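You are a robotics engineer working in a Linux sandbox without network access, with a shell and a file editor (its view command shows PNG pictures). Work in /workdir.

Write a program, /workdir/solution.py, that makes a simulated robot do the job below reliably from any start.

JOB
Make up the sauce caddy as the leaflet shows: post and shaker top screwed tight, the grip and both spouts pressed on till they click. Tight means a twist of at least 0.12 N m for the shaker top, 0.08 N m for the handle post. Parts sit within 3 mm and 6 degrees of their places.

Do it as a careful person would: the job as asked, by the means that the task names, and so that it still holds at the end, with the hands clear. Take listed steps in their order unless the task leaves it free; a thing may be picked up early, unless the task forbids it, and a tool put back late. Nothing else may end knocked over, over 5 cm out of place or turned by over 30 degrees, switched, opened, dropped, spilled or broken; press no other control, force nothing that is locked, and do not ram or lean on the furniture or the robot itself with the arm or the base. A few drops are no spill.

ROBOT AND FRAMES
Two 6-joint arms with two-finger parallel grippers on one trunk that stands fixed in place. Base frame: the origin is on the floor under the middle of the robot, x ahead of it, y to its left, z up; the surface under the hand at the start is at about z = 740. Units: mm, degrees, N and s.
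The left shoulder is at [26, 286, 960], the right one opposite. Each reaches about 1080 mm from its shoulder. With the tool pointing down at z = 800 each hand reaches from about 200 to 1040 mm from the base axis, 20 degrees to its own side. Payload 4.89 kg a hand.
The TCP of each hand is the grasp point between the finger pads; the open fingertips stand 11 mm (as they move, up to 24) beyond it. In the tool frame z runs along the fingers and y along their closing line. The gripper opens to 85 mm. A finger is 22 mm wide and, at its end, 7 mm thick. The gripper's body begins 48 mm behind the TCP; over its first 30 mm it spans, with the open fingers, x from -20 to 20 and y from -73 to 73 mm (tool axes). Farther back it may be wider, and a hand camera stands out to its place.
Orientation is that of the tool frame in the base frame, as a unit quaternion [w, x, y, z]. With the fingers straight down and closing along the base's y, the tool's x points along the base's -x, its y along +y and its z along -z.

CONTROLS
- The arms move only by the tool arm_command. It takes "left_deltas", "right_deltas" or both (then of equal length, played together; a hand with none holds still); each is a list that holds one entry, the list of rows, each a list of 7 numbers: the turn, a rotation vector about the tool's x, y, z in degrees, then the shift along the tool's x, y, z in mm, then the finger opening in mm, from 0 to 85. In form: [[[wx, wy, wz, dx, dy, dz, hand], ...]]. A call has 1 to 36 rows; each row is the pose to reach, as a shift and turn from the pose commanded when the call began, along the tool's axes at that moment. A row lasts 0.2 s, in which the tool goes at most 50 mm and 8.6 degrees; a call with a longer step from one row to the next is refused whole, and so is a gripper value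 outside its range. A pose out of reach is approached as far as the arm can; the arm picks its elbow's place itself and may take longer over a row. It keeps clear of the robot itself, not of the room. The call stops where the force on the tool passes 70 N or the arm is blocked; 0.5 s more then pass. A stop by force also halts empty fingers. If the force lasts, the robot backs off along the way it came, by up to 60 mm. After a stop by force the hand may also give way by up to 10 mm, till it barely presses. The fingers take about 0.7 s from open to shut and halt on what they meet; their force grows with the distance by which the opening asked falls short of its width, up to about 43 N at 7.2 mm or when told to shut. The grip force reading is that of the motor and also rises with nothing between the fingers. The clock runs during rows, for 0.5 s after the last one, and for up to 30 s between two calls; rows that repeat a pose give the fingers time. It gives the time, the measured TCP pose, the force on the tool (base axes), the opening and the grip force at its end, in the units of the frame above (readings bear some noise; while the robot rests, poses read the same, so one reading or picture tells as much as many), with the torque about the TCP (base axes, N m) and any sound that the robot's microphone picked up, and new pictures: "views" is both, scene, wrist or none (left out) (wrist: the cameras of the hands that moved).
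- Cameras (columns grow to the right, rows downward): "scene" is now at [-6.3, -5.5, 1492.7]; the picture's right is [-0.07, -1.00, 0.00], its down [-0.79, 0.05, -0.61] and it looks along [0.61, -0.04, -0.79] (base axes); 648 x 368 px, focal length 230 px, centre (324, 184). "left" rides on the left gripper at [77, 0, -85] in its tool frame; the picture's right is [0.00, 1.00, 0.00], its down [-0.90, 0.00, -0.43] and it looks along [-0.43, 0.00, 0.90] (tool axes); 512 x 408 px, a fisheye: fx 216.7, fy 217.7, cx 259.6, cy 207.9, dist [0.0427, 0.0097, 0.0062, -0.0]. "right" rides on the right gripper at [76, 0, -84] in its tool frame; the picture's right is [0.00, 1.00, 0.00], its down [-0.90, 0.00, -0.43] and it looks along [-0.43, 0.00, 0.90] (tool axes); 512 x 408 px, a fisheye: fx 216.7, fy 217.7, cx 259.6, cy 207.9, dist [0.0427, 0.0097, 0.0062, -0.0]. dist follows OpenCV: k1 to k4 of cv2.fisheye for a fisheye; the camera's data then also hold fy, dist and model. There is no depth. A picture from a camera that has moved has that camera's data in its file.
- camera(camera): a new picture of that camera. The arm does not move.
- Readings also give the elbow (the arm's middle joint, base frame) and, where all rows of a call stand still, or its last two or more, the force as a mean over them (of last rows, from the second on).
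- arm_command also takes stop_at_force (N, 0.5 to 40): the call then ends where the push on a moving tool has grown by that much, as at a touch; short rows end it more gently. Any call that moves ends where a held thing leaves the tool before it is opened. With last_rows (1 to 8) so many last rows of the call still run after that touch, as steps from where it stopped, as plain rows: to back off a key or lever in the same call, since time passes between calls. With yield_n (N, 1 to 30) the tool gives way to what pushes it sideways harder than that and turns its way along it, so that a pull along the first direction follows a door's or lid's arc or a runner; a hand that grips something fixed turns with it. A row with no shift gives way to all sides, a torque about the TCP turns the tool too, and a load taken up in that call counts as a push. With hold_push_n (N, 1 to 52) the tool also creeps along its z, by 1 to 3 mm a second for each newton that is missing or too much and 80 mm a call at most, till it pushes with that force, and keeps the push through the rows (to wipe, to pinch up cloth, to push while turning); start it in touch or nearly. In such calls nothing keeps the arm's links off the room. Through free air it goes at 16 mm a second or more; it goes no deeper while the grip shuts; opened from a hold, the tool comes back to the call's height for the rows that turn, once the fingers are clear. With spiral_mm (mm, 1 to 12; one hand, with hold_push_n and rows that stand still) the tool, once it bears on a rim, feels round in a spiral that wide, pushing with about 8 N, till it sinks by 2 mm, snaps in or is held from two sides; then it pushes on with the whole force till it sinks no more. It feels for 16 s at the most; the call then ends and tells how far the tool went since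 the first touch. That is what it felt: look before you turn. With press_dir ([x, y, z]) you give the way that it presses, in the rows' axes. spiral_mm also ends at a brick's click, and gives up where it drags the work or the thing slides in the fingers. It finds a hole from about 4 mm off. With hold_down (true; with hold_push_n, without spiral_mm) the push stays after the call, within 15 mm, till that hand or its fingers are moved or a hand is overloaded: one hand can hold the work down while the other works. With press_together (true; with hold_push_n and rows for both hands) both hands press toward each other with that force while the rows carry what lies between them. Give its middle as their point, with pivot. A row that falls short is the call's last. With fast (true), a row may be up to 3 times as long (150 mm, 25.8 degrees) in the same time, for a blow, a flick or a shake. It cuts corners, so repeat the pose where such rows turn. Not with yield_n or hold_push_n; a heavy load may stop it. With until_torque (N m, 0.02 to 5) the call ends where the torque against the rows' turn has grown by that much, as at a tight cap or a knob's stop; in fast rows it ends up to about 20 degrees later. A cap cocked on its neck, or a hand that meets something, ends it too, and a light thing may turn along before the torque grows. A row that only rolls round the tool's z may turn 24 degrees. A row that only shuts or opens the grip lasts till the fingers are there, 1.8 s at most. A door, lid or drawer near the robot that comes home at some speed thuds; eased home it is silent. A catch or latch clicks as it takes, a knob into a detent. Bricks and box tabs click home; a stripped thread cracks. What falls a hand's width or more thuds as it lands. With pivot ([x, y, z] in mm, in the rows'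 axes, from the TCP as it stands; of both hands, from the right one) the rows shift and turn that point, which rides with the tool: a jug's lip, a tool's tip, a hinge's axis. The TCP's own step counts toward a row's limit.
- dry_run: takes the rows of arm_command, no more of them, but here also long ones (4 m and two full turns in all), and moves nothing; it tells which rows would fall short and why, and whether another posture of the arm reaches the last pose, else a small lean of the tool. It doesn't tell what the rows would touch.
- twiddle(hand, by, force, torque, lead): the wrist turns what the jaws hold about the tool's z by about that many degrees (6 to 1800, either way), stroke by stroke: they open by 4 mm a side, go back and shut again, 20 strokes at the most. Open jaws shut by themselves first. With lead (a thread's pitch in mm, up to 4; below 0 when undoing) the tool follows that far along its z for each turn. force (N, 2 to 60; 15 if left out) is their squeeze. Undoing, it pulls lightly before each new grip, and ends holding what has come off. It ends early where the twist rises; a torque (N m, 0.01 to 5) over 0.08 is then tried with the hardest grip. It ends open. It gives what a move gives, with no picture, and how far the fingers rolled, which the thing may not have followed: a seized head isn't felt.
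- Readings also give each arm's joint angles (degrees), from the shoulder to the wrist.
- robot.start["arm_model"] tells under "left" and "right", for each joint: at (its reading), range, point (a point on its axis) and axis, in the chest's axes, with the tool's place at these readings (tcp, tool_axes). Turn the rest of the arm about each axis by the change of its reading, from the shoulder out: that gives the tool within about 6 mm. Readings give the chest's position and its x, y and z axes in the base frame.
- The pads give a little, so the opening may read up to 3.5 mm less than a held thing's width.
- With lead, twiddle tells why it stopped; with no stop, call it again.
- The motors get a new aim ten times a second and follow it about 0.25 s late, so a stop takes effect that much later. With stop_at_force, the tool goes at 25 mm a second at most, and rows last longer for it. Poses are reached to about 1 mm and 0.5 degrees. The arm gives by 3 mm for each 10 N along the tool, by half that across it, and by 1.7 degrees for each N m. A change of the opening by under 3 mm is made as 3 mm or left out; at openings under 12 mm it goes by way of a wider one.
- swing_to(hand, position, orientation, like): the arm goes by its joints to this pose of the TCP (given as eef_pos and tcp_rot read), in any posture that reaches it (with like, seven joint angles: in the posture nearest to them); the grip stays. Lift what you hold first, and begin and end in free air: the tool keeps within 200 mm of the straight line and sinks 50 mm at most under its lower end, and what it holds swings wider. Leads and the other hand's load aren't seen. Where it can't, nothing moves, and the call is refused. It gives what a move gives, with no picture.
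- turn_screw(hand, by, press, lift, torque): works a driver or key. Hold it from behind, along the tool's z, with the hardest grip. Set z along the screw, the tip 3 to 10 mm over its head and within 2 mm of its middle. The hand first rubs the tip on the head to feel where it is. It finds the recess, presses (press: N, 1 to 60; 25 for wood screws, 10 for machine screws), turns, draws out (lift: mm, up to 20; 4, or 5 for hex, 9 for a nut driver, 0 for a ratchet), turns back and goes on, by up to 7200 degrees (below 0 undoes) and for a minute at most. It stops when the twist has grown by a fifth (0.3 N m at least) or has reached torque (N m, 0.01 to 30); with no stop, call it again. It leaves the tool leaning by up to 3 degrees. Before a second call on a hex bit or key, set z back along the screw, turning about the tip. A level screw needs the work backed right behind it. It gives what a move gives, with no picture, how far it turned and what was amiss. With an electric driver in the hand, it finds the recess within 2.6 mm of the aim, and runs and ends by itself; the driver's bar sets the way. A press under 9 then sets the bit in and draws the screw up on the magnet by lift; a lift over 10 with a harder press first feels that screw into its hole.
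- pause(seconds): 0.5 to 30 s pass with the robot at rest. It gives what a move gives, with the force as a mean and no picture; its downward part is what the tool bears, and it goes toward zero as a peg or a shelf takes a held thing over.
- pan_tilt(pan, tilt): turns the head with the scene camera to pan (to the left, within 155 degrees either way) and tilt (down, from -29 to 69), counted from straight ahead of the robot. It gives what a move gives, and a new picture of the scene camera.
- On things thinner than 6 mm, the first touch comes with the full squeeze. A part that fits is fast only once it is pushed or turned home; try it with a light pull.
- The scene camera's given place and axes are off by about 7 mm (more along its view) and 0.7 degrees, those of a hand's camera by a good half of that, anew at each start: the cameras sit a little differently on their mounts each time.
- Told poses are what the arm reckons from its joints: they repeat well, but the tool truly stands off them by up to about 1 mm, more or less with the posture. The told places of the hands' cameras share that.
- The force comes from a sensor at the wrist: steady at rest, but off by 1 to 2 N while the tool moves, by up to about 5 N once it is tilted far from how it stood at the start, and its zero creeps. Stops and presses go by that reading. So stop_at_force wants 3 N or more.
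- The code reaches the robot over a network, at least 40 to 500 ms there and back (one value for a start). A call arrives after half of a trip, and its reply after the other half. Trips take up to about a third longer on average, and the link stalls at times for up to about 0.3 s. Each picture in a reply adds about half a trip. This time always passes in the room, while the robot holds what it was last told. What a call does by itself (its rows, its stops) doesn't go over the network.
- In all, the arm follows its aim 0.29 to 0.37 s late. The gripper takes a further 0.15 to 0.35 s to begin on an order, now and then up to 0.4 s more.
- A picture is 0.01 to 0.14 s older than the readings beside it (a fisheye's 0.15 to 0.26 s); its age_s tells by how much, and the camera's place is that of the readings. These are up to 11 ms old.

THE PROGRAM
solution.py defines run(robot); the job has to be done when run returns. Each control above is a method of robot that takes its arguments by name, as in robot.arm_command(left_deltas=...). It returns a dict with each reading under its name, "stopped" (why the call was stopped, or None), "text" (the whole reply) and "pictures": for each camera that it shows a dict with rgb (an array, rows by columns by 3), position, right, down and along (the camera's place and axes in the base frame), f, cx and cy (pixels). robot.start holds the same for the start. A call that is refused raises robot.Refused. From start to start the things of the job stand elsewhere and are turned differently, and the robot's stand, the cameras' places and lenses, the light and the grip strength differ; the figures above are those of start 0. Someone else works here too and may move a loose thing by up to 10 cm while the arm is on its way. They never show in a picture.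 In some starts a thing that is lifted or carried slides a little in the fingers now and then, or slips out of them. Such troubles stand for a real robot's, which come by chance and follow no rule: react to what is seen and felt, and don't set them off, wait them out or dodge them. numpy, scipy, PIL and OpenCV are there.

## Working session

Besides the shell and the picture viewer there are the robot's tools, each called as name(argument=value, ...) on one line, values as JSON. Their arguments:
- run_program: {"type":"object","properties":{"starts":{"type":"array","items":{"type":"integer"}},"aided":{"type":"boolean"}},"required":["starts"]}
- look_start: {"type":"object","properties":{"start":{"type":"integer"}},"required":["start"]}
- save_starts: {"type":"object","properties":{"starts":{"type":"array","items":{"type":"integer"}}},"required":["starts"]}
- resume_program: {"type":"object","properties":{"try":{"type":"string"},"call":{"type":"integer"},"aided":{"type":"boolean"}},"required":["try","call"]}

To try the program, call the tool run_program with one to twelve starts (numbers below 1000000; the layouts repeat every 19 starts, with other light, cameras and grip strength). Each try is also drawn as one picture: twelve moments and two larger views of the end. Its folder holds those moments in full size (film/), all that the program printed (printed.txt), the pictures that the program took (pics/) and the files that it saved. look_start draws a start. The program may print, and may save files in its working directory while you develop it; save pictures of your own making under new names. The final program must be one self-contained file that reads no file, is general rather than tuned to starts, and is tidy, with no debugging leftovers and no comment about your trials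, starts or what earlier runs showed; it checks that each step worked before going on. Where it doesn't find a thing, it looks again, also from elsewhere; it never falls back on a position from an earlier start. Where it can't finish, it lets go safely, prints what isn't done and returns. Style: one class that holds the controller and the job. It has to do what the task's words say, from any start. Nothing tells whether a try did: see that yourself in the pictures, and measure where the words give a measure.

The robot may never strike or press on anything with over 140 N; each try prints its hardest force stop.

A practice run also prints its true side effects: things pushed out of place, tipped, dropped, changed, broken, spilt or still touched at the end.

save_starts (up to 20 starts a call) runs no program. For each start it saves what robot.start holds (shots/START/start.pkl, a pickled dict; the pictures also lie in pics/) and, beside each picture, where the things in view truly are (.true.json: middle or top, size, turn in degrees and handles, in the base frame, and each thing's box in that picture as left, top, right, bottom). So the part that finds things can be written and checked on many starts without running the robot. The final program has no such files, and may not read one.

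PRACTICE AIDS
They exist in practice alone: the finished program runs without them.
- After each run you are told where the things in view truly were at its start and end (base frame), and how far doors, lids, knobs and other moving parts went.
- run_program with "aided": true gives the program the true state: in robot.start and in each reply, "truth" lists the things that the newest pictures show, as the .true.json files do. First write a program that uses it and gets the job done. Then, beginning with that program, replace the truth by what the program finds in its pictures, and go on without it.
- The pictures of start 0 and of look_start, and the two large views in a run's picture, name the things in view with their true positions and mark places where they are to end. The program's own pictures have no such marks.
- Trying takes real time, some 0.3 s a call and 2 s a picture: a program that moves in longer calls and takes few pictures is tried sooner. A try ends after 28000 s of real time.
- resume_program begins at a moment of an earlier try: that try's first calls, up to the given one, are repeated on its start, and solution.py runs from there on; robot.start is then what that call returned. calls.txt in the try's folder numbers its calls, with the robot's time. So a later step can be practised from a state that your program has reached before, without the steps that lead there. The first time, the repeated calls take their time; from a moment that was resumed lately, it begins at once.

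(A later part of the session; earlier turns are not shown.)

```bash
cd /workdir; cat src/c_motion.py
```

```text
class SauceCaddyJob:
    """Drives the two arms and makes up the caddy.  A step that goes wrong raises RuntimeError and is tried again."""

    def __init__(self, robot):
        self.robot = robot
        self.reading = robot.start
        self.heard = []        # sounds since a part was last taken
        self.opening = {hand: min(85.0, robot.start[hand + "_gripper_width"]) for hand in HANDS}
        self.mount = {hand: np.zeros(6) for hand in HANDS}
        self.tint = {}         # the table's colour in each camera
        self.calibrated = False
        self.table = None      # near, far, right and left edge
        self.leaflet = None    # middle of its front foot and the heading into it
        self.caddy = None      # x, y, yaw
        self.places = {}       # every part that is known and not in a hand
        self.handled = set()   # parts that have been in a hand
        self.seated = {}       # parts in their places, with how far they have been fastened
        self.held = None
        self.hand = HANDS[0]   # the hand that moved last
        self.mishaps = []      # hand and pose of each move that fell short or met something
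        self.setbacks = 0

    # ------------------------------------------------------------------------------------------------------- moving

    def frame(self, hand):
        w, x, y, z = self.reading[hand + "_tcp_rot"]
        return np.array(self.reading[hand + "_eef_pos"], float), Rotation.from_quat([x, y, z, w]).as_matrix()

    def pose(self, hand):
        position, axes = self.frame(hand)
        yaw = np.degrees(np.arctan2(-axes[0, 1], axes[1, 1]))
        joints = self.reading[hand + "_joint angles"]
        yaw += 360 * np.round((SIDE[hand] * (joints[6] - joints[0]) - yaw) / 360)
        return np.r_[position, yaw, np.degrees(np.arctan2(axes[:, 2] @ heading(yaw), -axes[2, 2]))]

    def command(self, hand, rows, **options):
        """Play rows of turn and shift.  Any stop but an awaited touch is a setback."""
        rows = [[*map(float, row), float(self.opening[hand])] for row in rows]
        self.reading, self.hand = self.robot.arm_command(**{hand + "_deltas": [rows]}, **options), hand
        if self.reading.get("heard"):
            self.heard.append(str(self.reading["heard"]))
        stop = self.reading["stopped"] or ""
        if self.held:
            label, width = PARTS[self.held.name].label, self.reading[self.held.hand + "_gripper_width"]
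            if "left the tool" in stop or width < 2:
                self.held = None
                raise RuntimeError("the %s slipped out of the fingers" % label)
            if abs(width - self.held.width) > 3:
                self.held.width = width
                raise RuntimeError("the %s shifted in the fingers" % label)
        if stop and "as much as was asked" not in stop and "left the tool" not in stop and "spiral_mm" not in options:
            self.mishaps.append((hand, self.pose(hand)))
            raise RuntimeError(stop)
        return "as much as was asked" in stop

    def rows_for(self, hand, path):
        position, axes = self.frame(hand)
        turns = Rotation.from_matrix(axes.T @ tool_axes(path)).as_rotvec(degrees=True)
        for earlier, turn in zip(turns, turns[1:]):
            if np.linalg.norm(turn - earlier) > 180:  # go on past half a turn
                turn -= 360 * unit(turn)
        return np.c_[turns, (path[:, :3] - position) @ axes]

    def move(self, hand, *poses, step=45, **options):
        """Go through the poses in straight lines; tell whether a touch ended the move."""
        path = interpolate([self.pose(hand), *poses], step, 8)
        while len(path):
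            count = 20 if np.ptp(path[:36, 3]) + np.ptp(path[:36, 4]) > 160 else 36
            leg, path = path[:count], path[count:]
            if self.command(hand, self.rows_for(hand, leg), **options):
                return True
            if abs(self.pose(hand) - leg[-1]).max() > 8:
                self.mishaps.append((hand, np.asarray(poses[-1], float)))
                raise RuntimeError("the %s hand fell short" % hand)
        return False

    def in_reach(self, hand, poses):
        """Ask the robot whether the arm can follow the way through the poses."""
        rows = self.rows_for(hand, interpolate([self.pose(hand), *poses], 120, 25))
        rows = np.c_[rows, np.full(len(rows), self.opening[hand])].tolist()
        return "fall short" not in self.robot.dry_run(**{hand + "_deltas": [rows]})["text"]

    def feel(self, hand, pose, force=4, step=3):
        return self.move(hand, pose, step=step, stop_at_force=force)

    def rise(self, hand, height):
        self.move(hand, self.pose(hand) + UP * height, step=15)

    def fingers(self, hand, opening):
        self.opening[hand] = min(opening, 85)
        self.command(hand, [np.zeros(6)])
        return self.reading[hand + "_gripper_width"]

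    def push(self, hand, force, turn=0.0, **options):
        """Push straight down, while turning the fingertips clockwise about the vertical."""
        down = self.frame(hand)[1].T @ -Z
        angles = np.linspace(0, turn, int(np.ceil(turn / 8)) + 1)[1:] if turn else np.zeros(6)
        if turn:
            options["pivot"] = [0.0, 0.0, float(tip_reach(self.reading[hand + "_gripper_width"]))]
        self.command(hand, [[*down * angle, 0, 0, 0] for angle in angles], hold_push_n=force,
                     press_dir=down.tolist(), **options)

    def ease(self, hand):
        """Take the push off the tool."""
        lift = ARM_GIVE * max(self.reading[hand + "_contact_force"][2], 0) * (self.frame(hand)[1].T @ Z)
        self.command(hand, [[0, 0, 0, *lift * share] for share in (0.5, 1)])

    def twist(self, hand):
        """The torque about the vertical through the fingertips.  Its zero depends on the pose."""
        lever = self.frame(hand)[1][:, 2] * tip_reach(self.reading[hand + "_gripper_width"]) / 1000
        return self.reading[hand + "_ft_torque"][2] - np.cross(lever, self.reading[hand + "_contact_force"])[2]

    # ----------------------------------------------------------------------------------------------------- planning

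    def home(self, name):
        return caddy_point(self.caddy, *PARTS[name].seat, TABLE + PARTS[name].home)

    def pillars(self, skip):
        """The parts and the stud as upright cylinders: x, y, radius, top."""
        pillars = [[*self.home("post")[:2], 3, DECK + 12]] if "post" not in skip else []
        for name, (origin, axis) in self.places.items():
            if name in skip:
                continue
            profile = PARTS[name].profile
            if axis[2] > 0.9:
                pillars += [[*origin[:2], max(low[0], high[0]), origin[2] + high[1]]
                            for low, high in zip(profile, profile[1:]) if high[1] > low[1]]
            else:
                for height in np.arange(3, PARTS[name].height, 8):
                    centre, radius = origin + axis * height, radius_at(name, height)
                    pillars.append([*centre[:2], radius + 1, centre[2] + radius])
        return pillars

    def room_gap(self, points, skip):
        """How far each point stays from the wall, the leaflet, the caddy and the parts."""
        x, y, z = np.moveaxis(points, -1, 0)
        behind, across = local_xy(self.leaflet, x, y)
        to_leaflet = np.maximum(np.maximum(0.259 * (z - TABLE) - 0.966 * behind, abs(across) - 210), z - TABLE - 290)
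        u, v = local_xy(self.caddy, x, y)
        to_caddy = np.maximum(np.maximum(abs(u) - CADDY_HALF[0], abs(v) - CADDY_HALF[1]), z - DECK)
        to_next_table = np.maximum(y - self.table[2] + 70, z - TABLE - 110)
        gap = np.minimum(np.minimum(self.table[1] - x, to_leaflet), np.minimum(to_caddy, to_next_table))
        low, high = points.reshape(-1, 3).min(0) - 30, points.reshape(-1, 3).max(0) + 30
        for px, py, radius, top in self.pillars(skip):
            if top > low[2] and low[0] - radius < px < high[0] + radius and low[1] - radius < py < high[1] + radius:
                gap = np.minimum(gap, np.maximum(np.hypot(x - px, y - py) - radius, z - top))
        return gap

    def clearance(self, hand, poses, opening, skip=(), load=None, slack=0):
        """The free space round the hand at each pose, up to 30 mm; below zero over `slack` beyond the arm's limits."""
        poses = np.atleast_2d(poses)
        local = hand_points(round(opening))
        body = local[:, 2] < -30
        if load is not None:
            local, body = np.vstack([local, load]), np.r_[body, np.ones(len(load), bool)]
        points = (local @ np.swapaxes(tool_axes(poses), 1, 2) + poses[:, None, :3]).astype(np.float32)
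        margin, balls = arm_posture(hand, poses)
        gap = np.minimum(self.room_gap(points, skip).min(1), points[:, body, 2].min(1) - TABLE)
        gap = np.minimum(gap, np.minimum(self.room_gap(balls, skip), balls[..., 2] - TABLE).min(1) - 48)
        return np.minimum(np.minimum(gap, 30), 3 * (margin + slack))

    def shunned(self, hand, poses):
        """For each pose, how often something has gone wrong close to it."""
        return sum((abs(poses - pose) < [50, 50, 120, 35, 11]).all(1) for who, pose in self.mishaps if who == hand)

    def merit(self, hand, poses, opening, skip):
        """How good each pose is to come down to: roomy, well within reach and with little turn of the wrist."""
        gap = np.minimum(self.clearance(hand, poses, opening, skip), self.clearance(hand, poses + UP * 30, opening, skip))
        reach = np.minimum(arm_posture(hand, poses)[0], arm_posture(hand, poses + UP * 130)[0])
        reach = np.minimum(reach, 25) / 5 - 10 * (reach < 0)
        room = np.minimum(gap, 12) + 3 * np.minimum(gap - 3, 0)
        return room + reach - abs(poses[:, 3]) / 100 - 10 * self.shunned(hand, poses)

    def route(self, hand, goal):
        """Up, across and down with room all the way: a load low over the table, an empty hand above all on it."""
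        start, opening, load, high = self.pose(hand), self.opening[hand], None, TABLE + 160
        if self.held and self.held.hand == hand:
            opening, load, high = self.held.width, solid_points(self.held.name, self.held.place), TABLE
        low, narrow = min(start[2], goal[2]), []
        first = max(low, high) if np.linalg.norm((goal - start)[:2]) > 30 else low
        for height in np.r_[np.arange(first, 1141, 20), np.arange(first - 20, low - 20, -20)]:
            for back in (0, 70, 140):
                corners = np.array([start, start, goal, goal])
                corners[:, 2] = np.maximum(corners[:, 2], height)
                corners[1:3, 0] = np.minimum(corners[1:3, 0], max(start[0], goal[0]) - back)
                way = [*(corners if back else corners[[0, 3]]), goal]
                path = interpolate([start, start, *way], 15, 8)
                gaps = self.clearance(hand, path, opening, load=load, slack=6)
                gaps[np.linalg.norm((path - start)[:, :3], axis=1) < 60] += max(4 - gaps[0], 0)
                if gaps.min() >= 18 and self.in_reach(hand, way):
                    return way
                if 0 < gaps.min() < 18:
                    narrow.append((np.sum(np.maximum(18 - gaps, 0) ** 6) ** (1 / 6) + len(narrow) / 10, way))
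        for _, way in sorted(narrow, key=lambda entry: entry[0])[:12]:
            if self.in_reach(hand, way):
                return way
        self.mishaps.append((hand, goal))
        raise RuntimeError("no free way for the %s hand" % hand)

    def travel(self, hand, goal):
        """Bring a hand over to a pose, with the other one out of its way."""
        self.park(HANDS[hand == "left"])
        self.move(hand, *self.route(hand, goal))

    def park(self, hand):
        if np.linalg.norm(self.pose(hand) - parked(SIDE[hand])) > 20:
            self.move(hand, *self.route(hand, parked(SIDE[hand])))

    def plan_carry(self, name, target):
        """Choose the hand, the lean and the two headings for taking an upright part to a target, if there is room."""
        spec, origin, yaws = PARTS[name], self.places[name][0], np.arange(-195, 196, 15.0)
        best = SimpleNamespace(merit=-np.inf)
        for lean in (0, 12, -12, 24, -24, -36, -48):
            for hand in HANDS:
                picks, puts = grasp_pose(name, origin, yaws, lean), grasp_pose(name, target, yaws, lean)
                at_pick = self.merit(hand, picks, spec.width + 18, (name,))
                at_put = self.merit(hand, puts, spec.width + 12, (name, spec.host))
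                merit = at_pick.max() + at_put.max() - abs(lean) / 4
                if merit > best.merit:
                    best = SimpleNamespace(merit=merit, hand=hand, lean=lean, pick_yaw=yaws[at_pick.argmax()],
                                           put_yaw=yaws[at_put.argmax()])
            if best.merit > 28:
                break
        return best if best.merit > -20 else None

    def free_spots(self, name):
        """A few places with room to set a part down, the nearest first; for the post also the empty caddy's deck."""
        near, far, right, left = self.table
        cells = grid(np.arange(near + 50, far - 50, 20), np.arange(right + 50, left - 50, 20), TABLE)
        cost = np.linalg.norm(cells - self.places[name][0], axis=1) - 8 * np.minimum(self.room_gap(cells, (name,)), 60)
        spots = [caddy_point(self.caddy, u, 6, DECK) for u in (-31, 31) if name == "post"]
        for _ in range(6):
            spots.append(cells[cost.argmin()])
            cost[np.linalg.norm(cells - spots[-1], axis=1) < 90] = np.inf
        return [spot for spot in spots if spot[2] == DECK or self.room_gap(spot[None], (name,))[0] > 32]

    def plan_swing(self, name, azimuths, stations, width, swing):
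        """Choose how to take a fallen part at one of some stations along it, swing it up and set it on a free spot."""
        place, picks = self.places[name], []
        for way, lean in [(1, -57), (1, -45), (1, -35), (1, -25), (1, -15), (1, 0),
                          (-1, 42), (-1, 35), (-1, 25), (-1, 15), (-1, 0)]:
            yaws = np.add.outer(azimuths, [-360, 0, 360]).ravel() + 90 - 90 * way
            for rank, station in enumerate(stations):
                point, angle = place[0] + place[1] * station, np.radians(lean)
                room = point[2] - ground_at(self.caddy, *point[:2]) - 1.5 - 11 * abs(np.sin(angle))
                local = [0, 0, tip_reach(width) - min(room / np.cos(angle), 9)]
                picks += [(*pose, way, rank) for pose in pose_with(local, point, yaws[abs(yaws) < 230], lean)]
        picks, solid, opening = np.array(picks), solid_points(name, place), min(width + 20, 85)
        spots = self.free_spots(name)[::1 if swing else -1]
        yaws, best = np.arange(-160, 161, 20.0), SimpleNamespace(merit=-np.inf)
        for hand in HANDS:
            at_pick = self.merit(hand, picks[:, :5], opening, (name,)) - 2 * picks[:, 6]
            for index in np.argsort(-at_pick)[:20]:
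                pick, lean = picks[index, :5], picks[index, 4] + picks[index, 5] * swing
                load = np.vstack([(solid - pick[:3]) @ tool_axes(pick), [[x, 0, tip_reach(width)] for x in (-12, 12)]])
                local = (middle_of(name, place) - pick[:3]) @ tool_axes(pick)
                height = -((load - local) @ tool_axes([0, 0, 0, 0, lean])[2]).min()
                for rank, spot in enumerate(spots):
                    if at_pick[index] + 16 - rank / 2 < max(best.merit, -20):
                        break
                    puts = pose_with(local, spot + Z * height, yaws, lean)
                    at_put = [self.merit(hand, poses, opening, (name,)) for poses in (puts, drawn_back(puts, 45))]
                    merit = at_pick[index] + np.minimum(*at_put) - rank / 2
                    if merit.max() > best.merit:
                        best = SimpleNamespace(merit=merit.max(), hand=hand, pick=pick, put=puts[merit.argmax()],
                                               width=width, spot=spot, upright=swing == tilt_of(place))
        return best if best.merit > -20 else None

    def plan_stand(self, name):
        """Plan to swing a fallen part upright or nearer to it; failing that, to shift it as it lies, even by its ends."""
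        spec, tilt, azimuth = PARTS[name], tilt_of(self.places[name]), azimuth_of(self.places[name])
        azimuths, swing = ([azimuth], min(tilt, 95)) if tilt < 170 else (range(-180, 180, 30), 90)
        ways = [(azimuths, spec.waist, 2 * radius_at(name, spec.waist[0]), angle) for angle in (swing, 0)]
        if spec.height < 75 and abs(tilt - 90) < 10:
            ways.append(([azimuth + 90], [spec.height / 2], spec.height, 0))
        return next(filter(None, (self.plan_swing(name, *way) for way in ways)), None)

    def plan_strokes(self, name, origin):
        """Choose the hand, the lean and the widest sweep of headings for screwing a part."""
        spec, yaws = PARTS[name], np.arange(-210, 211, 5.0)
        best = SimpleNamespace(merit=-np.inf)
        for lean in (0, 10, -10, 20, -20, 28, -28):
            for hand in HANDS:
                poses = grasp_pose(name, origin, yaws, lean)
                gap = self.clearance(hand, poses, spec.width + 10, (name, spec.host), slack=-2)
                for need in (10, 6, 3):
                    run = longest_run(gap > need + 4 * self.shunned(hand, poses))
                    if run is None or run[0] == run[1]:
                        continue
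                    middle, sweep = yaws[list(run)].mean(), min(yaws[run[1]] - yaws[run[0]], 180)
                    merit = min(sweep, 100) * (need + 2) / 12 - abs(lean) / 2 + 25 * (hand == self.hand)
                    if merit > best.merit:
                        best = SimpleNamespace(merit=merit, hand=hand, lean=lean, first=middle + sweep / 2, sweep=sweep)
        if best.merit == -np.inf:
            raise RuntimeError("no room to turn the " + spec.label)
        return best
```

```bash
cd /workdir; cat src/d_seeing.py
```

```text
    # ------------------------------------------------------------------------------------------------------- seeing

    def look(self, hand):
        picture = self.robot.camera(camera=hand)["pictures"][hand]
        position, axes = self.frame(hand)
        points = hand_points(round(self.reading[hand + "_gripper_width"]))
        view = make_view(picture, self.mount[hand], position + points[(points[:, 0] < 25) & (points[:, 2] > -95)] @ axes.T)
        view.hand = hand
        self.tint.setdefault(hand, balance(view, self.tint.get(hand)))
        if self.caddy is not None:
            set_backdrop(view, self.table, self.leaflet, self.caddy)
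        return view

    def look_at(self, hand, point, yaw, distance):
        """Take a picture of a point from above, as near to the given heading and distance as there is room for."""
        options = np.array([(turn, farther, back, lean) for turn in (0, -25, 25, -50, 50) for farther in (0, 30, 60)
                            for back in (0, 40, 80, 130, 180) for lean in (0, -12, 12)])
        poses = np.array([pose_with(np.array([77, 0, -85]) + (distance + farther) * np.array([-0.23, 0, 0.97]),
                                    point - [back, 0, 0], np.clip(yaw + turn, -150, 150), lean)
                          for turn, farther, back, lean in options])
        room = np.minimum(self.clearance(hand, poses, self.opening[hand]), 22)
        self.travel(hand, poses[np.argmax(20 * room - abs(options) @ [1, 1, 1, 3] - 30 * self.shunned(hand, poses))])
        return self.look(hand)

    def find_room(self):
        """From high above, find the table, the leaflet and roughly the caddy."""
        views, shift = [], (0, 60, -60)[self.setbacks % 3]
        for hand in HANDS:
            self.fingers(hand, 85)
            self.move(hand, np.r_[self.pose(hand)[:2], 1060, 0, 0], [500 + shift, 170 * SIDE[hand], 1060, 0, 0])
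            views.append(self.look(hand))
        near, far, right, left = find_table(views)
        for hand, y in zip(HANDS, (max(left - 150, 170), min(right + 150, -170))):
            self.move(hand, [max(min(near + 230, far - 150), 480), y, 1060, 0, 0])
            views.append(self.look(hand))
        self.table = find_table(views)
        self.leaflet = find_leaflet(views, self.table)
        self.caddy = find_caddy(views, self.table)

    def sweep(self):
        """Pictures of the caddy and of the table's ends from several sides, by both hands."""
        views, turn = [], (0, 20, -20)[self.setbacks % 3]
        near, far, right, left = self.table
        for hand, y in zip(HANDS, (left - 120, right + 120)):
            self.park(hand)
            self.fingers(hand, 85)
            for yaw in (0, 70, -70):
                views.append(self.look_at(hand, caddy_point(self.caddy, 0, 0, DECK), yaw + turn, 260))
            views.append(self.look_at(hand, np.array([near + 200, y - 60 * SIDE[hand], TABLE]), 80 * SIDE[hand] + turn, 330))
            for x in (far - 130, near + 160):
                views.append(self.look_at(hand, np.array([x, y, TABLE]), turn, 320))
        return views

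    def calibrate(self, views):
        """Fit each camera's mount to the empty caddy, and tell by its wells which way round the caddy stands."""
        rough = find_caddy(views, self.table)
        fits = max(([fit_caddy([view for view in views if view.hand == hand], rough + Z * yaw, {}, calibrate=True)
                     for hand in HANDS] for yaw in (0, 180)), key=lambda fits: fits[0].share + fits[1].share)
        if min(fit.share for fit in fits) < 0.55:
            raise RuntimeError("the caddy's edges are not clear")
        self.mount = {hand: fit.mount for hand, fit in zip(HANDS, fits)}
        self.caddy, self.calibrated = (fits[0].caddy + fits[1].caddy) / 2, True
        views[:] = [mounted(view, self.mount[view.hand]) for view in views]
        self.table = find_table(views)
        self.leaflet = find_leaflet(views, self.table)

    def set_caddy(self, caddy):
        """Take on a new pose of the caddy, with all that sits in it."""
        for name in self.seated:
            self.places[name] = (placed(caddy, np.r_[local_xy(self.caddy, *self.places[name][0][:2]),
                                                     self.places[name][0][2]][None])[0], Z)
        self.caddy = caddy

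    def track_caddy(self, view):
        """Keep up with small shifts of the caddy; a view that shows little of it only serves to notice large ones."""
        in_hand = {self.held.name: self.held_place()} if self.held else {}
        fit = max((fit_caddy([view], self.caddy, {**self.places, **in_hand}, far) for far in (False, True)),
                  key=lambda fit: fit.share)
        shift = abs(fit.caddy - self.caddy).max()
        if fit.in_sight > 50 and (fit.share < 0.3 or shift > 10):
            raise RuntimeError("the caddy is not where it was")
        if fit.in_sight > 150 and fit.share > 0.7:
            self.set_caddy(fit.caddy)

    def others(self, name):
        return {other: place for other, place in self.places.items() if other != name}

    def survey(self):
        """Look over the whole table and note where everything is."""
        if not self.calibrated:
            self.caddy = None
            self.find_room()
        views = self.sweep()
        if not self.calibrated:
            self.calibrate(views)
        else:
            fit = fit_caddy(views, self.caddy, self.places)
            if fit.share < 0.5:
                rough = find_caddy(views, self.table)
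                rough[2] = self.caddy[2] + (rough[2] - self.caddy[2] + 90) % 180 - 90
                self.set_caddy(rough)
                fit = fit_caddy(views, self.caddy, self.places)
            self.set_caddy(fit.caddy)
        for view in views:
            set_backdrop(view, self.table, self.leaflet, self.caddy)
        for name in reversed(list(self.seated)):
            capped = any(PARTS[other].host == name for other in self.seated)
            if not capped and not shows(views, name, self.places[name][0], self.others(name)):
                del self.places[name], self.seated[name]
        for name in [name for name in self.places if name not in self.seated]:
            found = find_again(views, name, self.places.pop(name), self.places)
            if found.shares[0] > 0.55:
                self.places[name] = found.place
        missing = [name for name in LARGEST_FIRST if name not in self.places and not self.search(views, name)]
        if missing:
            for spot in thickest(find_spots(views, self.table, self.leaflet, self.caddy, self.places), len(missing) + 1):
                views += [self.look_at(nearer_hand(spot), spot - 70 * heading(yaw), yaw, 280) for yaw in (-50, 50)]
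            missing = [name for name in missing if not self.search(views, name)]
        if missing:
            raise RuntimeError("not in sight: " + ", ".join(PARTS[name].label for name in missing))

    def note_seated(self, name):
        self.seated[name] = SimpleNamespace(fast=not proud(name), turned=0.0)

    def search(self, views, name):
        """Look for a part all over the table and the caddy.  One not yet handled likely rests as it was laid out."""
        spots, resting = find_spots(views, self.table, self.leaflet, self.caddy, self.places), attitudes(name)
        seat, host = self.home(name) + Z * proud(name), PARTS[name].host
        seats = [self.home(well) for well in WELLS if well not in self.seated]
        may_be_seated = name in self.handled and (not host or host in self.seated)
        tries = [(np.vstack([spots, *seats, *[seat] * may_be_seated]), resting)]
        if name not in self.handled and len(spots):
            tries.insert(0, (spots, resting[1:] if name == "post" else resting[:1]))
        for spots, resting in tries:
            found = find_part(views, name, spots, resting, self.places)
            if found.shares[0] > 0.42:
                self.places[name] = found.place
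                if may_be_seated and np.linalg.norm(middle_of(name, found.place) - middle_of(name, (seat, Z))) < 4:
                    self.places[name] = (self.home(name), Z)
                    self.note_seated(name)
                return True
        return False

    def confirm(self, name, views):
        """Check in the last of some close views that a part is still there, and correct its place by all of them."""
        found = find_again(views, name, self.places[name], self.others(name))
        shift = np.linalg.norm(middle_of(name, found.place) - middle_of(name, self.places[name]))
        if found.shares[1] < 0.3 or shift > 12:
            raise RuntimeError("the %s is not where it was" % PARTS[name].label)
        self.places[name] = found.place
        return found.place[0]

    def stands_upright(self, name):
        """Whether a part is the right way up.  Of a shaker top that has been dropped, only a close look tells."""
        if name == "top" and name in self.handled and abs(self.places[name][1][2]) > 0.9:
            middle, half = middle_of(name, self.places[name]), PARTS[name].height / 2
            view = self.look_at(nearer_hand(middle), middle, (0, 60, -60)[self.setbacks % 3], 190)
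            axis = Z if shows_holes(view, middle + Z * (half - 1)) else -Z
            self.places[name] = (middle - axis * half, axis)
        return tilt_of(self.places[name]) < 20

    def verify(self, name):
        """Look at a fitted part."""
        hand = self.hand
        view = self.look_at(hand, middle_of(name, self.places[name]), self.pose(hand)[3], 230)
        self.track_caddy(view)
        if not shows([view], name, self.places[name][0], self.others(name)):
            raise RuntimeError("the %s is not seen in its place" % PARTS[name].label)
```

```bash
cd /workdir; cat src/e_steps.py src/z_main.py src/x_dev.py src/x_drop.py
```

```text
    # -------------------------------------------------------------------------------------------------------- steps

    def grasp(self, hand, name, width):
        found = self.fingers(hand, 0)
        if abs(found - width) > 2.5:
            self.mishaps.append((hand, self.pose(hand)))
            raise RuntimeError("the fingers closed to %.1f mm, not on the %s" % (found, PARTS[name].label))

    def reach_down(self, hand, name, pose):
        """Bring the open fingers down round a part."""
        if self.feel(hand, pose, force=6, step=5) and self.pose(hand)[2] > pose[2] + 2.5:
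            self.mishaps.append((hand, pose))
            raise RuntimeError("the fingers met something over the " + PARTS[name].label)

    def take(self, hand, name, place):
        """Note that a part is now in the hand, with its place in the tool's axes, and lift it."""
        position, axes = self.frame(hand)
        del self.places[name]
        self.seated.pop(name, None)
        self.handled.add(name)
        self.heard = []
        self.held = SimpleNamespace(hand=hand, name=name, place=((place[0] - position) @ axes, place[1] @ axes),
                                    width=self.reading[hand + "_gripper_width"], taken_at=self.pose(hand))
        self.rise(hand, 22)

    def held_place(self):
        position, axes = self.frame(self.held.hand)
        return position + axes @ self.held.place[0], axes @ self.held.place[1]

    def release(self, origin):
        """Open the fingers on a part that now stands at the given point."""
        held, self.held = self.held, None
        self.places[held.name] = (origin, Z)
        self.fingers(held.hand, held.width + 13)

    def set_down(self, pose, ground):
        """Carry the held part over to a pose, lower it till it touches, and draw the hand back."""
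        hand = self.held.hand
        self.travel(hand, pose + UP * 25)
        self.feel(hand, pose - UP * 20, step=4)
        self.release(np.r_[self.held_place()[0][:2], ground])
        self.move(hand, drawn_back(self.pose(hand), 45), step=15)

    def stand_up(self, name, plan):
        """Swing a lying part upright and set it down.  One that lies on its head takes two such swings."""
        views = [self.look_at(plan.hand, middle_of(name, self.places[name]), plan.pick[3], 220)]
        self.confirm(name, views)
        plan = self.plan_stand(name) or plan
        hand = plan.hand
        self.fingers(hand, plan.width + 20)
        self.travel(hand, plan.pick + UP * (plan.width + 20))
        self.confirm(name, views + [self.look(hand)])
        self.reach_down(hand, name, plan.pick)
        self.grasp(hand, name, plan.width - 0.5)
        self.take(hand, name, self.places[name])
        self.set_down(plan.put, plan.spot[2])
        if not plan.upright:
            del self.places[name]
            self.rise(hand, 40)
            self.survey()

    def set_aside(self, name, crowd):
        """Take an upright part to a free spot away from a given point."""
        for spot in sorted(self.free_spots(name), key=lambda spot: -min(np.linalg.norm(spot - crowd), 200)):
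            plan = self.plan_carry(name, spot)
            if plan:
                self.fetch(name, plan)
                self.set_down(pose_with(self.held.place[0], spot, plan.put_yaw, plan.lean), spot[2])
                return True
        return False

    def make_room(self, name):
        """Set aside the loose part that hems another one in most, even if it has to come out of its well."""
        middle, hosts = middle_of(name, self.places[name]), [PARTS[other].host for other in self.seated]
        gaps = {other: np.linalg.norm((origin - middle)[:2]) - PARTS[other].height
                for other, (origin, axis) in self.others(name).items()
                if axis[2] > 0.9 and (other not in self.seated or other in WELLS and other not in hosts)}
        if not any(gaps[other] < 25 and self.set_aside(other, middle) for other in sorted(gaps, key=gaps.get)):
            raise RuntimeError("no room to take hold of the " + PARTS[name].label)

    def prepare(self, name):
        """Get a part upright and free to be taken; return the plan for carrying it to its place."""
        for _ in range(6):
            upright = self.stands_upright(name)
            plan = self.plan_carry(name, self.home(name)) if upright else self.plan_stand(name)
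            if not plan:
                self.make_room(name)
            elif not upright:
                self.stand_up(name, plan)
            else:
                return plan
        raise RuntimeError("the %s does not come to stand free" % PARTS[name].label)

    def fetch(self, name, plan):
        """Pick up an upright part, centring it between the fingers from two sides."""
        spec, origin = PARTS[name], self.places[name][0]
        hand, views = plan.hand, []
        self.fingers(hand, spec.width + 18)
        for height in (50, 10):
            self.travel(hand, grasp_pose(name, origin + Z * (spec.height - spec.hold + height), plan.pick_yaw, plan.lean))
            views.append(self.look(hand))
            origin = self.confirm(name, views)
        self.reach_down(hand, name, grasp_pose(name, origin, plan.pick_yaw, plan.lean))
        self.grasp(hand, name, spec.width)
        for turn in (90, -90, 70, -70, 50, -50):
            sweep = grasp_pose(name, origin, plan.pick_yaw + np.linspace(0, turn, 13), plan.lean)
            if self.clearance(hand, sweep, spec.width + 12, (name,)).min() > 5:
                self.fingers(hand, spec.width + 12)
                self.move(hand, *sweep[1:])
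                self.grasp(hand, name, spec.width)
                break
        position, axes = self.frame(hand)
        self.take(hand, name, (np.r_[(position + axes[:, 2] * tip_reach(spec.width))[:2], origin[2]], Z))

    def insert(self, name, plan):
        """Lower the held part onto or into its place, trying round about if it lands on a rim."""
        spec, hand = PARTS[name], plan.hand
        sink = spec.entry - proud(name)

        def pose_at(origin):
            return pose_with(self.held.place[0], origin, plan.put_yaw, plan.lean)

        self.travel(hand, pose_at(self.home(name) + Z * (spec.entry + 25)))
        self.track_caddy(self.look(hand))
        target, shift, touches = self.home(name), np.zeros(3), []
        if spec.host:
            target[:2] = (target[:2] + self.places[spec.host][0][:2]) / 2
        for _ in range(30):
            rim = max([0] + [touch[2] for touch in touches])
            self.move(hand, pose_at(target + shift + Z * (spec.entry + rim + 9)), step=15)
            self.feel(hand, pose_at(target + shift - Z * 5), force=5)
            if spec.host == "post" and len(touches) % 8 == 7 and self.held_place()[0][2] > target[2] + 6:
                self.push(hand, 8, spiral_mm=5)  # the post stands firm enough to be rubbed on; bottles would sway
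                self.ease(hand)
            touch = self.held_place()[0] - target - Z * spec.entry
            if touch[2] < -spec.entry - 3.5:
                break
            if touch[2] < rim - 0.6 * sink:
                self.note_seated(name)
                return
            touches.append(touch)
            shift = next_probe(touches, spec.play, sink)
            self.rise(hand, rim + 7 - touch[2])
        raise RuntimeError("the %s did not go into its place" % spec.label)

    def press(self, name, forces):
        """Push on a cap, harder each time, till it clicks."""
        state = self.seated[name]
        for force in (None, *forces):
            if force and not state.fast:
                self.push(self.hand, force)
            state.fast = any("snap" in sound or "click" in sound for sound in self.heard)
        self.ease(self.hand)

    def press_from_above(self, name):
        """Press a cap home with the fingertips on its top, which takes more force than the grip can pass on."""
        spec = PARTS[name]
        shoulder = self.places[name][0] + Z * (spec.height if name == "grip" else 19)
        poses = np.vstack([tip_pose(shoulder, np.arange(-195, 196, 15.0), lean, 13) for lean in (0, 10, -10)])
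        merits = {hand: self.merit(hand, poses, 13, (name, spec.host)) - abs(poses[:, 4]) / 2 for hand in HANDS}
        hand = max(HANDS, key=lambda hand: merits[hand].max() + 5 * (hand == self.hand))
        pose = poses[merits[hand].argmax()]
        self.fingers(hand, 13)
        self.travel(hand, pose + UP * 20)
        self.feel(hand, pose - UP * 5)
        self.press(name, (25, 33, 41, 47, 52))
        self.rise(hand, 25)
        if not self.seated[name].fast:
            raise RuntimeError("the %s did not click" % spec.label)

    def screw(self, name):
        """Run a part down its thread stroke by stroke, till two strokes at its end have reached the twist asked."""
        spec, thread, state, centre = PARTS[name], THREADS[name], self.seated[name], self.places[name][0]
        strokes = self.plan_strokes(name, centre)
        hand, tight, slack = strokes.hand, 0, 0

        def poses_at(yaws):
            return grasp_pose(name, centre + Z * thread.length * max(0, 1 - state.turned / thread.turn), yaws, strokes.lean)

        self.fingers(hand, spec.width + 10)
        self.travel(hand, poses_at(strokes.first) + UP * (spec.height - spec.hold + 12))
        self.feel(hand, poses_at(strokes.first), force=6, step=5)
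        while tight < 2:
            if slack > 12:
                raise RuntimeError("the %s does not get tight" % spec.label)
            self.grasp(hand, name, spec.width)
            final = state.turned >= thread.turn
            sweep = min(strokes.sweep, 50 if final else thread.turn + 20 - state.turned)
            self.push(hand, thread.final_push * (1 + slack / 30) if final else thread.push, sweep)
            state.turned, twist = state.turned + sweep, self.twist(hand)
            self.ease(hand)
            self.fingers(hand, spec.width + 10)
            if final:
                reached = twist - self.twist(hand) > thread.twist
                tight, slack = tight + reached, slack + (not reached)
            if tight < 2:
                yaws = np.linspace(strokes.first - sweep, strokes.first, int(np.ceil(sweep / 7.5)) + 1)
                self.move(hand, *poses_at(yaws[1:]))
        state.fast = True
        self.rise(hand, spec.height - spec.hold + 20)

    def fit(self, name):
        """Bring a part to its place and fasten it, going on from wherever an earlier attempt got to."""
        spec = PARTS[name]
        if name not in self.seated:
            plan = self.prepare(name)
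            if self.remaining()[0] != name:  # what had to leave its well goes back first
                self.set_aside(name, self.home(name))
                return
            self.fetch(name, plan)
            self.insert(name, plan)
            if name in PRESSED:
                self.press(name, (12, 20))
            self.release(np.r_[self.held_place()[0][:2], self.home(name)[2]])
            self.rise(self.hand, spec.height - spec.hold + 12)
        if not self.seated[name].fast:
            (self.screw if name in THREADS else self.press_from_above)(name)
        self.verify(name)

    def let_go(self):
        """Put a part that is still in the air back where it was taken, open the fingers and lift both hands clear."""
        if self.held and self.held.name in self.seated:
            self.places[self.held.name] = (self.home(self.held.name), Z)
        elif self.held:
            hand, pose = self.held.hand, self.held.taken_at
            with suppress(RuntimeError, self.robot.Refused):
                self.rise(hand, 25)
                self.travel(hand, pose + UP * 35)
                self.feel(hand, pose - UP * 10)
        self.held = None
        for hand in (self.hand, HANDS[self.hand == "left"]):
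            with suppress(RuntimeError, self.robot.Refused):
                if self.opening[hand] == 0:
                    self.fingers(hand, self.reading[hand + "_gripper_width"] + 13)
                self.rise(hand, np.clip(1000 - self.pose(hand)[2], 0, 70))

    def remaining(self):
        return [name for name in PARTS if name not in self.seated or not self.seated[name].fast]

    def run(self):
        """Survey, fit what is left and survey again, starting over after each setback."""
        stuck = []
        while stuck.count(self.remaining()) < 6 and self.setbacks < 20:
            try:
                self.survey()
                if not self.remaining():
                    break
                for _ in range(len(PARTS) + 4):
                    if self.remaining():
                        self.fit(self.remaining()[0])
            except (RuntimeError, self.robot.Refused) as setback:
                print("Setback: %s." % setback)
                self.let_go()
                self.setbacks += 1
            stuck.append(self.remaining())
        for hand in HANDS:
            with suppress(RuntimeError, self.robot.Refused):
                if self.caddy is not None:
                    self.park(hand)
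        left = ", ".join(PARTS[name].label for name in self.remaining())
        print("Not done: %s." % left if left else "The caddy is made up.")


def run(robot):
    SauceCaddyJob(robot).run()

import pickle, time, traceback
np.set_printoptions(suppress=True,precision=1,linewidth=200)
FULL={'soy':'soy bottle','vinegar':'vinegar bottle','pot':'chilli pot','shaker':'pepper shaker','picks':'toothpick holder','lid':'chilli pot lid','post':'handle post','grip':'handle grip','red':'red spout','yellow':'yellow spout','top':'shaker top'}
_shows,_find_part,_fit_caddy=shows,find_part,fit_caddy
def shows(views,name,*a):
    r=_shows(views,name,*a); m=match(views,name,(0,0,a[0][2]),a[0][None]*[1,1,0],3); print('    shows',name,len(views),'%.2f %.2f'%(m.colour[0],m.share[0]),r); return r
def find_part(views,name,spots,*a):
    r=_find_part(views,name,spots,*a); m=middle_of(name,r.place); t=JOB.truth.get(FULL[name])
    print('    find',name,len(views),len(spots),m,'tilt %.0f'%tilt_of(r.place),'%.2f %.2f'%tuple(r.shares),*(('err',m-t['centre'],t['tilt']) if t else ())); return r
def fit_caddy(views,*a,**k):
    r=_fit_caddy(views,*a,**k); t=JOB.truth.get('wooden caddy'); print('    caddy',len(views),r.caddy,r.mount,r.in_sight,'%.2f'%r.share,(t['centre'],t['yaw']) if t else ''); return r
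class Spy:
    def __init__(s,r): s.r=r; s.start=r.start; s.Refused=r.Refused; s.n=0
    def arm_command(s,**k):
        s.n+=1; return s.r.arm_command(**k)
    def dry_run(s,**k):
        s.n+=1; rep=s.r.dry_run(**k)
        if 'fall short' in rep['text']: print('    dry',JOB.tag,rep['text'][:150])
        return rep
    def camera(s,camera):
        s.n+=1; rep=s.r.camera(camera=camera); j=JOB
        for x in rep.get('truth') or []: j.truth[x['name']]=x
        p=dict(rep['pictures'][camera]); p['rgb']=cv2.imencode('.png',p['rgb'])[1].tobytes()
        j.log.append(dict(tag=j.tag,call=s.n,hand=camera,pic=p,truth=dict(j.truth),reading={k:v for k,v in j.reading.items() if k not in('pictures','truth','arm_model')},held=j.held and (j.held.name,j.held.place),places=dict(j.places),mount=j.mount,room=(j.table,j.leaflet,j.caddy),seated=list(j.seated),tint=dict(j.tint)))
        return rep
class Dev(SauceCaddyJob):
    def __init__(self,robot):
        super().__init__(Spy(robot)); self.log=[]; self.truth={}; self.tag='start'; self.tw=None
    def trace(self,tag,h):
        l=self.reading; print('   ',tag,'call',self.robot.n,'t',l['time_s'],h,self.pose(h),'F',l[h+'_contact_force'],'w',l[h+'_gripper_width'],l.get('heard',''))
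    def step(self,tag): self.tag=tag; print('==',tag,'call',self.robot.n,'t',self.reading['time_s'],'pic',len(self.log))
    def survey(self): self.step('survey'); super().survey()
    def stand_up(self,n,p): self.step('stand '+n); super().stand_up(n,p)
    def fetch(self,n,p): self.step('fetch '+n); super().fetch(n,p)
    def set_aside(self,n,p): r=super().set_aside(n,p); print('  aside',n,r,self.places.get(n,[0])[0]); return r
    def insert(self,n,p): self.step('aim '+n); print('   ',p); super().insert(n,p)
    def verify(self,n): self.step('verify '+n); super().verify(n)
    def plan_stand(self,n): p=super().plan_stand(n); print('   ',p); return p
    def plan_strokes(self,*a): p=super().plan_strokes(*a); print('   ',p); return p
    def feel(self,hand,pose,**kw):
        r=super().feel(hand,pose,**kw)
        if self.held: print('    feel',self.held.name,r,self.held_place()[0]-self.home(self.held.name),self.reading[hand+'_contact_force'])
        return r
    def push(self,hand,force,turn=0.0,**kw):
        super().push(hand,force,turn,**kw); self.trace('push %d turn %d'%(force,turn),hand); self.tw=self.twist(hand) if turn else None
    def fingers(self,hand,opening):
        r=super().fingers(hand,opening)
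        if self.tw is not None: print('    twist %.3f'%(self.tw-self.twist(hand))); self.tw=None
        return r
    def let_go(self):
        print('  in',self.tag,self.robot.n,self.hand,self.pose(self.hand),self.heard[-1:]); super().let_go()
def run(robot):
    global JOB
    import io,contextlib
    JOB=j=Dev(robot); out=io.StringIO(); t0=time.process_time()
    with contextlib.redirect_stdout(out):
        try: j.run()
        except Exception: traceback.print_exc(file=out)
    pickle.dump(j.log,open('log.pkl','wb')); open('trace.txt','w').write(out.getvalue())
    L=out.getvalue().splitlines()
    for l in L:
        if not l.startswith(('    ','==')): print(l[:200])
    print('cpu %.0f'%(time.process_time()-t0),'pecks',{n:k for n in PARTS for k in [sum(l.startswith('    feel '+n) for l in L)] if k>2})

class Drop(Dev):
    def __init__(self,robot):
        super().__init__(robot)
        self.rng=np.random.default_rng(int(abs(sum(robot.start['left_eef_pos'])+sum(robot.start['right_eef_pos']))*10)+SEED)
        self.todo=set(self.rng.choice(POOL,NDROP,replace=False))
    def travel(self,hand,goal):
        if self.held and self.tag.startswith('aim') and self.held.name in self.todo:
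            n=self.held.name; self.todo.discard(n)
            self.park(HANDS[hand=='left'])
            path=interpolate([self.pose(hand),*self.route(hand,goal)],20,8)
            self.move(hand,*path[:1+self.rng.integers(len(path))])
            print('DROP',n,'from',self.held_place()[0]-[0,0,TABLE],'call',self.robot.n)
            w=self.held.width; self.held=None
            self.fingers(hand,w+6); self.robot.r.pause(seconds=0.5); self.robot.n+=1
            raise RuntimeError('dropped')
        super().travel(hand,goal)
    def survey(self):
        try: super().survey()
        finally:
            for n in self.handled:
                t=self.truth.get(FULL[n])
                if n not in self.seated and t: print('  true',n,t['centre'],t['tilt'],'| seen',*((middle_of(n,self.places[n]),round(tilt_of(self.places[n]))) if n in self.places else ('-',)))
Dev=Drop
SEED=1; POOL=list(PARTS); NDROP=3
```

```bash
cd /workdir/dev; cat t7.py; echo ----; cat mock.py; echo ----; cat reg.py; echo ----; cat ed.py; echo; cat data.py
```

```text
from mock import *
import mock
from viz import pinhole, save
import viz
ims=[]
for run,n,after in (('036_start35','red',332),('036_start30','shaker',491),('036_start28','soy',219)):
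    log=load_log(run); es=[e for e in log if e['call']>after][:12]
    nxt=[e for e in log if e['call']>after][12]
    j=job_at(es[0]); vs=[view_at(j,e) for e in es]; t=es[-1]['truth'][FULL[n]]
    others={k:v for k,v in nxt['places'].items() if k!=n}
    c=np.array(t['centre']); print(run,n,t)
    for tilt,h in attitudes(n):
        g=TABLE if n=='red' else TABLE+10
        sp=grid(c[0]+np.arange(-12,13,6),c[1]+np.arange(-12,13,6),g)
        r=find_part(vs,n,sp,[(tilt,h)],others); print('  ',round(tilt),middle_of(n,r.place),round(azimuth_of(r.place)),round(r.votes),np.array(r.shares))
        if tilt==0:
            for v in vs:
                m=match([v],n,(0,0,g),r.place[0][None]*[1,1,0],3); print('      ',m.votes,m.share,m.colour,end=';')
            print()
    es.sort(key=lambda e:np.linalg.norm(e['pic']['position']-c))
    for e in es[:6]:
        p=dict(e['pic']); p['model']='fisheye'; ims.append(pinhole(p,c,60,250))
save('/tmp/a.png',viz.grid(ims,6))
----
from data import *
import time
exec(''.join(open('/workdir/src/%s.py'%f).read() for f in ('a_geometry','b_vision','c_motion','d_seeing','e_steps')))
def job_at(e):
    class R: start=dict(e['reading']); Refused=KeyError
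    j=SauceCaddyJob(R()); j.table,j.leaflet,j.caddy=e['room']; j.places=dict(e['places']); j.mount=e['mount']; j.tint=dict(e['tint'])
    j.seated={n:SimpleNamespace(fast=True,turned=0) for n in e['seated']}; j.calibrated=True
    return j
def view_at(j,e):
    j.reading=e['reading']; j.robot.camera=lambda camera:{'pictures':{camera:e['pic']}}; return j.look(e['hand'])
----
"""usage: reg.py out.pkl glob... : replays first survey + confirm views"""
import sys,pickle
from multiprocessing import Pool
from mock import *
def one(run):
    log=load_log(run); res=[]
    first=[e for e in log[4:16]]
    later=next(e for e in log if e['tag']!='survey')
    j=job_at(later); j.places={}; j.seated={}
    views=[view_at(j,e) for e in first]
    truth=log[15]['truth']
    seen=[]
    import mock
    orig=mock.find_part
    def spy(v,n,*a):
        r=orig(v,n,*a); seen.append(r); return r
    mock.find_part=spy
    for n in LARGEST_FIRST:
        ok=j.search(views,n); r=seen[-1]; t=truth[FULL[n]]
        res.append(('survey',run,n,ok,r.shares[0],r.shares[0],np.linalg.norm(middle_of(n,r.place)-t['centre']),15))
    mock.find_part=orig
    prev=None
    for i,e in enumerate(log):
        if not e['tag'].startswith(('stand','fetch')): prev=None; continue
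        n=e['tag'].split()[1]; j=job_at(e); v=view_at(j,e)
        vs=[prev[1],v] if prev and prev[0]==e['tag'] else [v]; prev=(e['tag'],v)
        t=e['truth'][FULL[n]]
        if np.linalg.norm(middle_of(n,j.places[n])-t['centre'])>12: continue
        r=find_again(vs,n,j.places[n],j.others(n))
        res.append((e['tag'].split()[0]+str(len(vs)),run,n,True,*r.shares,np.linalg.norm(middle_of(n,r.place)-t['centre']),i))
    return res
if __name__=='__main__':
    runs=sorted(os.path.basename(p) for g in sys.argv[2:] for p in glob.glob('/workdir/runs/'+g) if os.path.exists(p+'/log.pkl'))
    with Pool(2) as p: R=sum(p.map(one,runs,1),[])
    pickle.dump(R,open(sys.argv[1],'wb'))
    for kind in ('survey','stand1','stand2','fetch1','fetch2'):
        out=[]
        for n in PARTS:
            r=[x for x in R if x[0]==kind and x[2]==n]
            if r: out.append('%s %.2f/%.2f e%.1f/%.1f'%(n,min(x[5] for x in r),np.median([x[5] for x in r]),np.mean([x[6] for x in r]),max(x[6] for x in r)))
        print(kind,' | '.join(out))
    for x in R:
        if x[5]<(0.5 if x[0]=='survey' else 0.4) or x[6]>3.5: print(x[0],x[1],x[2],x[3],'%.2f %.2f err %.1f'%x[4:7],x[7])
----
def sub(p,a,b):
    p='/workdir/src/'+p+'.py'; s=open(p).read(); assert s.count(a)==1,(p,s.count(a),a); open(p,'w').write(s.replace(a,b))
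def block(p,start,end,new):
    p='/workdir/src/'+p+'.py'; s=open(p).read(); assert s.count(start)==1,(p,start); i=s.index(start); j=s.index(end,i+len(start)) if end else len(s); open(p,'w').write(s[:i]+new+s[j:])

import pickle,sys,glob,os
sys.path.insert(0,'/workdir'); sys.path.insert(0,'/workdir/dev')
import numpy as np, cv2
np.set_printoptions(suppress=True,precision=2,linewidth=200)
RUNS={0:'022_start0',**{s:f'023_start{s}' for s in range(1,7)},**{s:f'027_start{s}' for s in range(7,19)}}
FULL={'soy':'soy bottle','vinegar':'vinegar bottle','pot':'chilli pot','shaker':'pepper shaker','picks':'toothpick holder','lid':'chilli pot lid','post':'handle post','grip':'handle grip','red':'red spout','yellow':'yellow spout','top':'shaker top'}
def load_log(s):
    log=pickle.load(open(f'/workdir/runs/{RUNS.get(s,s)}/log.pkl','rb'))
    for e in log:
        p=e['pic']; p['rgb']=cv2.imdecode(np.frombuffer(p['rgb'],np.uint8),1)
        for k in ('position','right','down','along'): p[k]=np.array(p[k],float)
    return log
```

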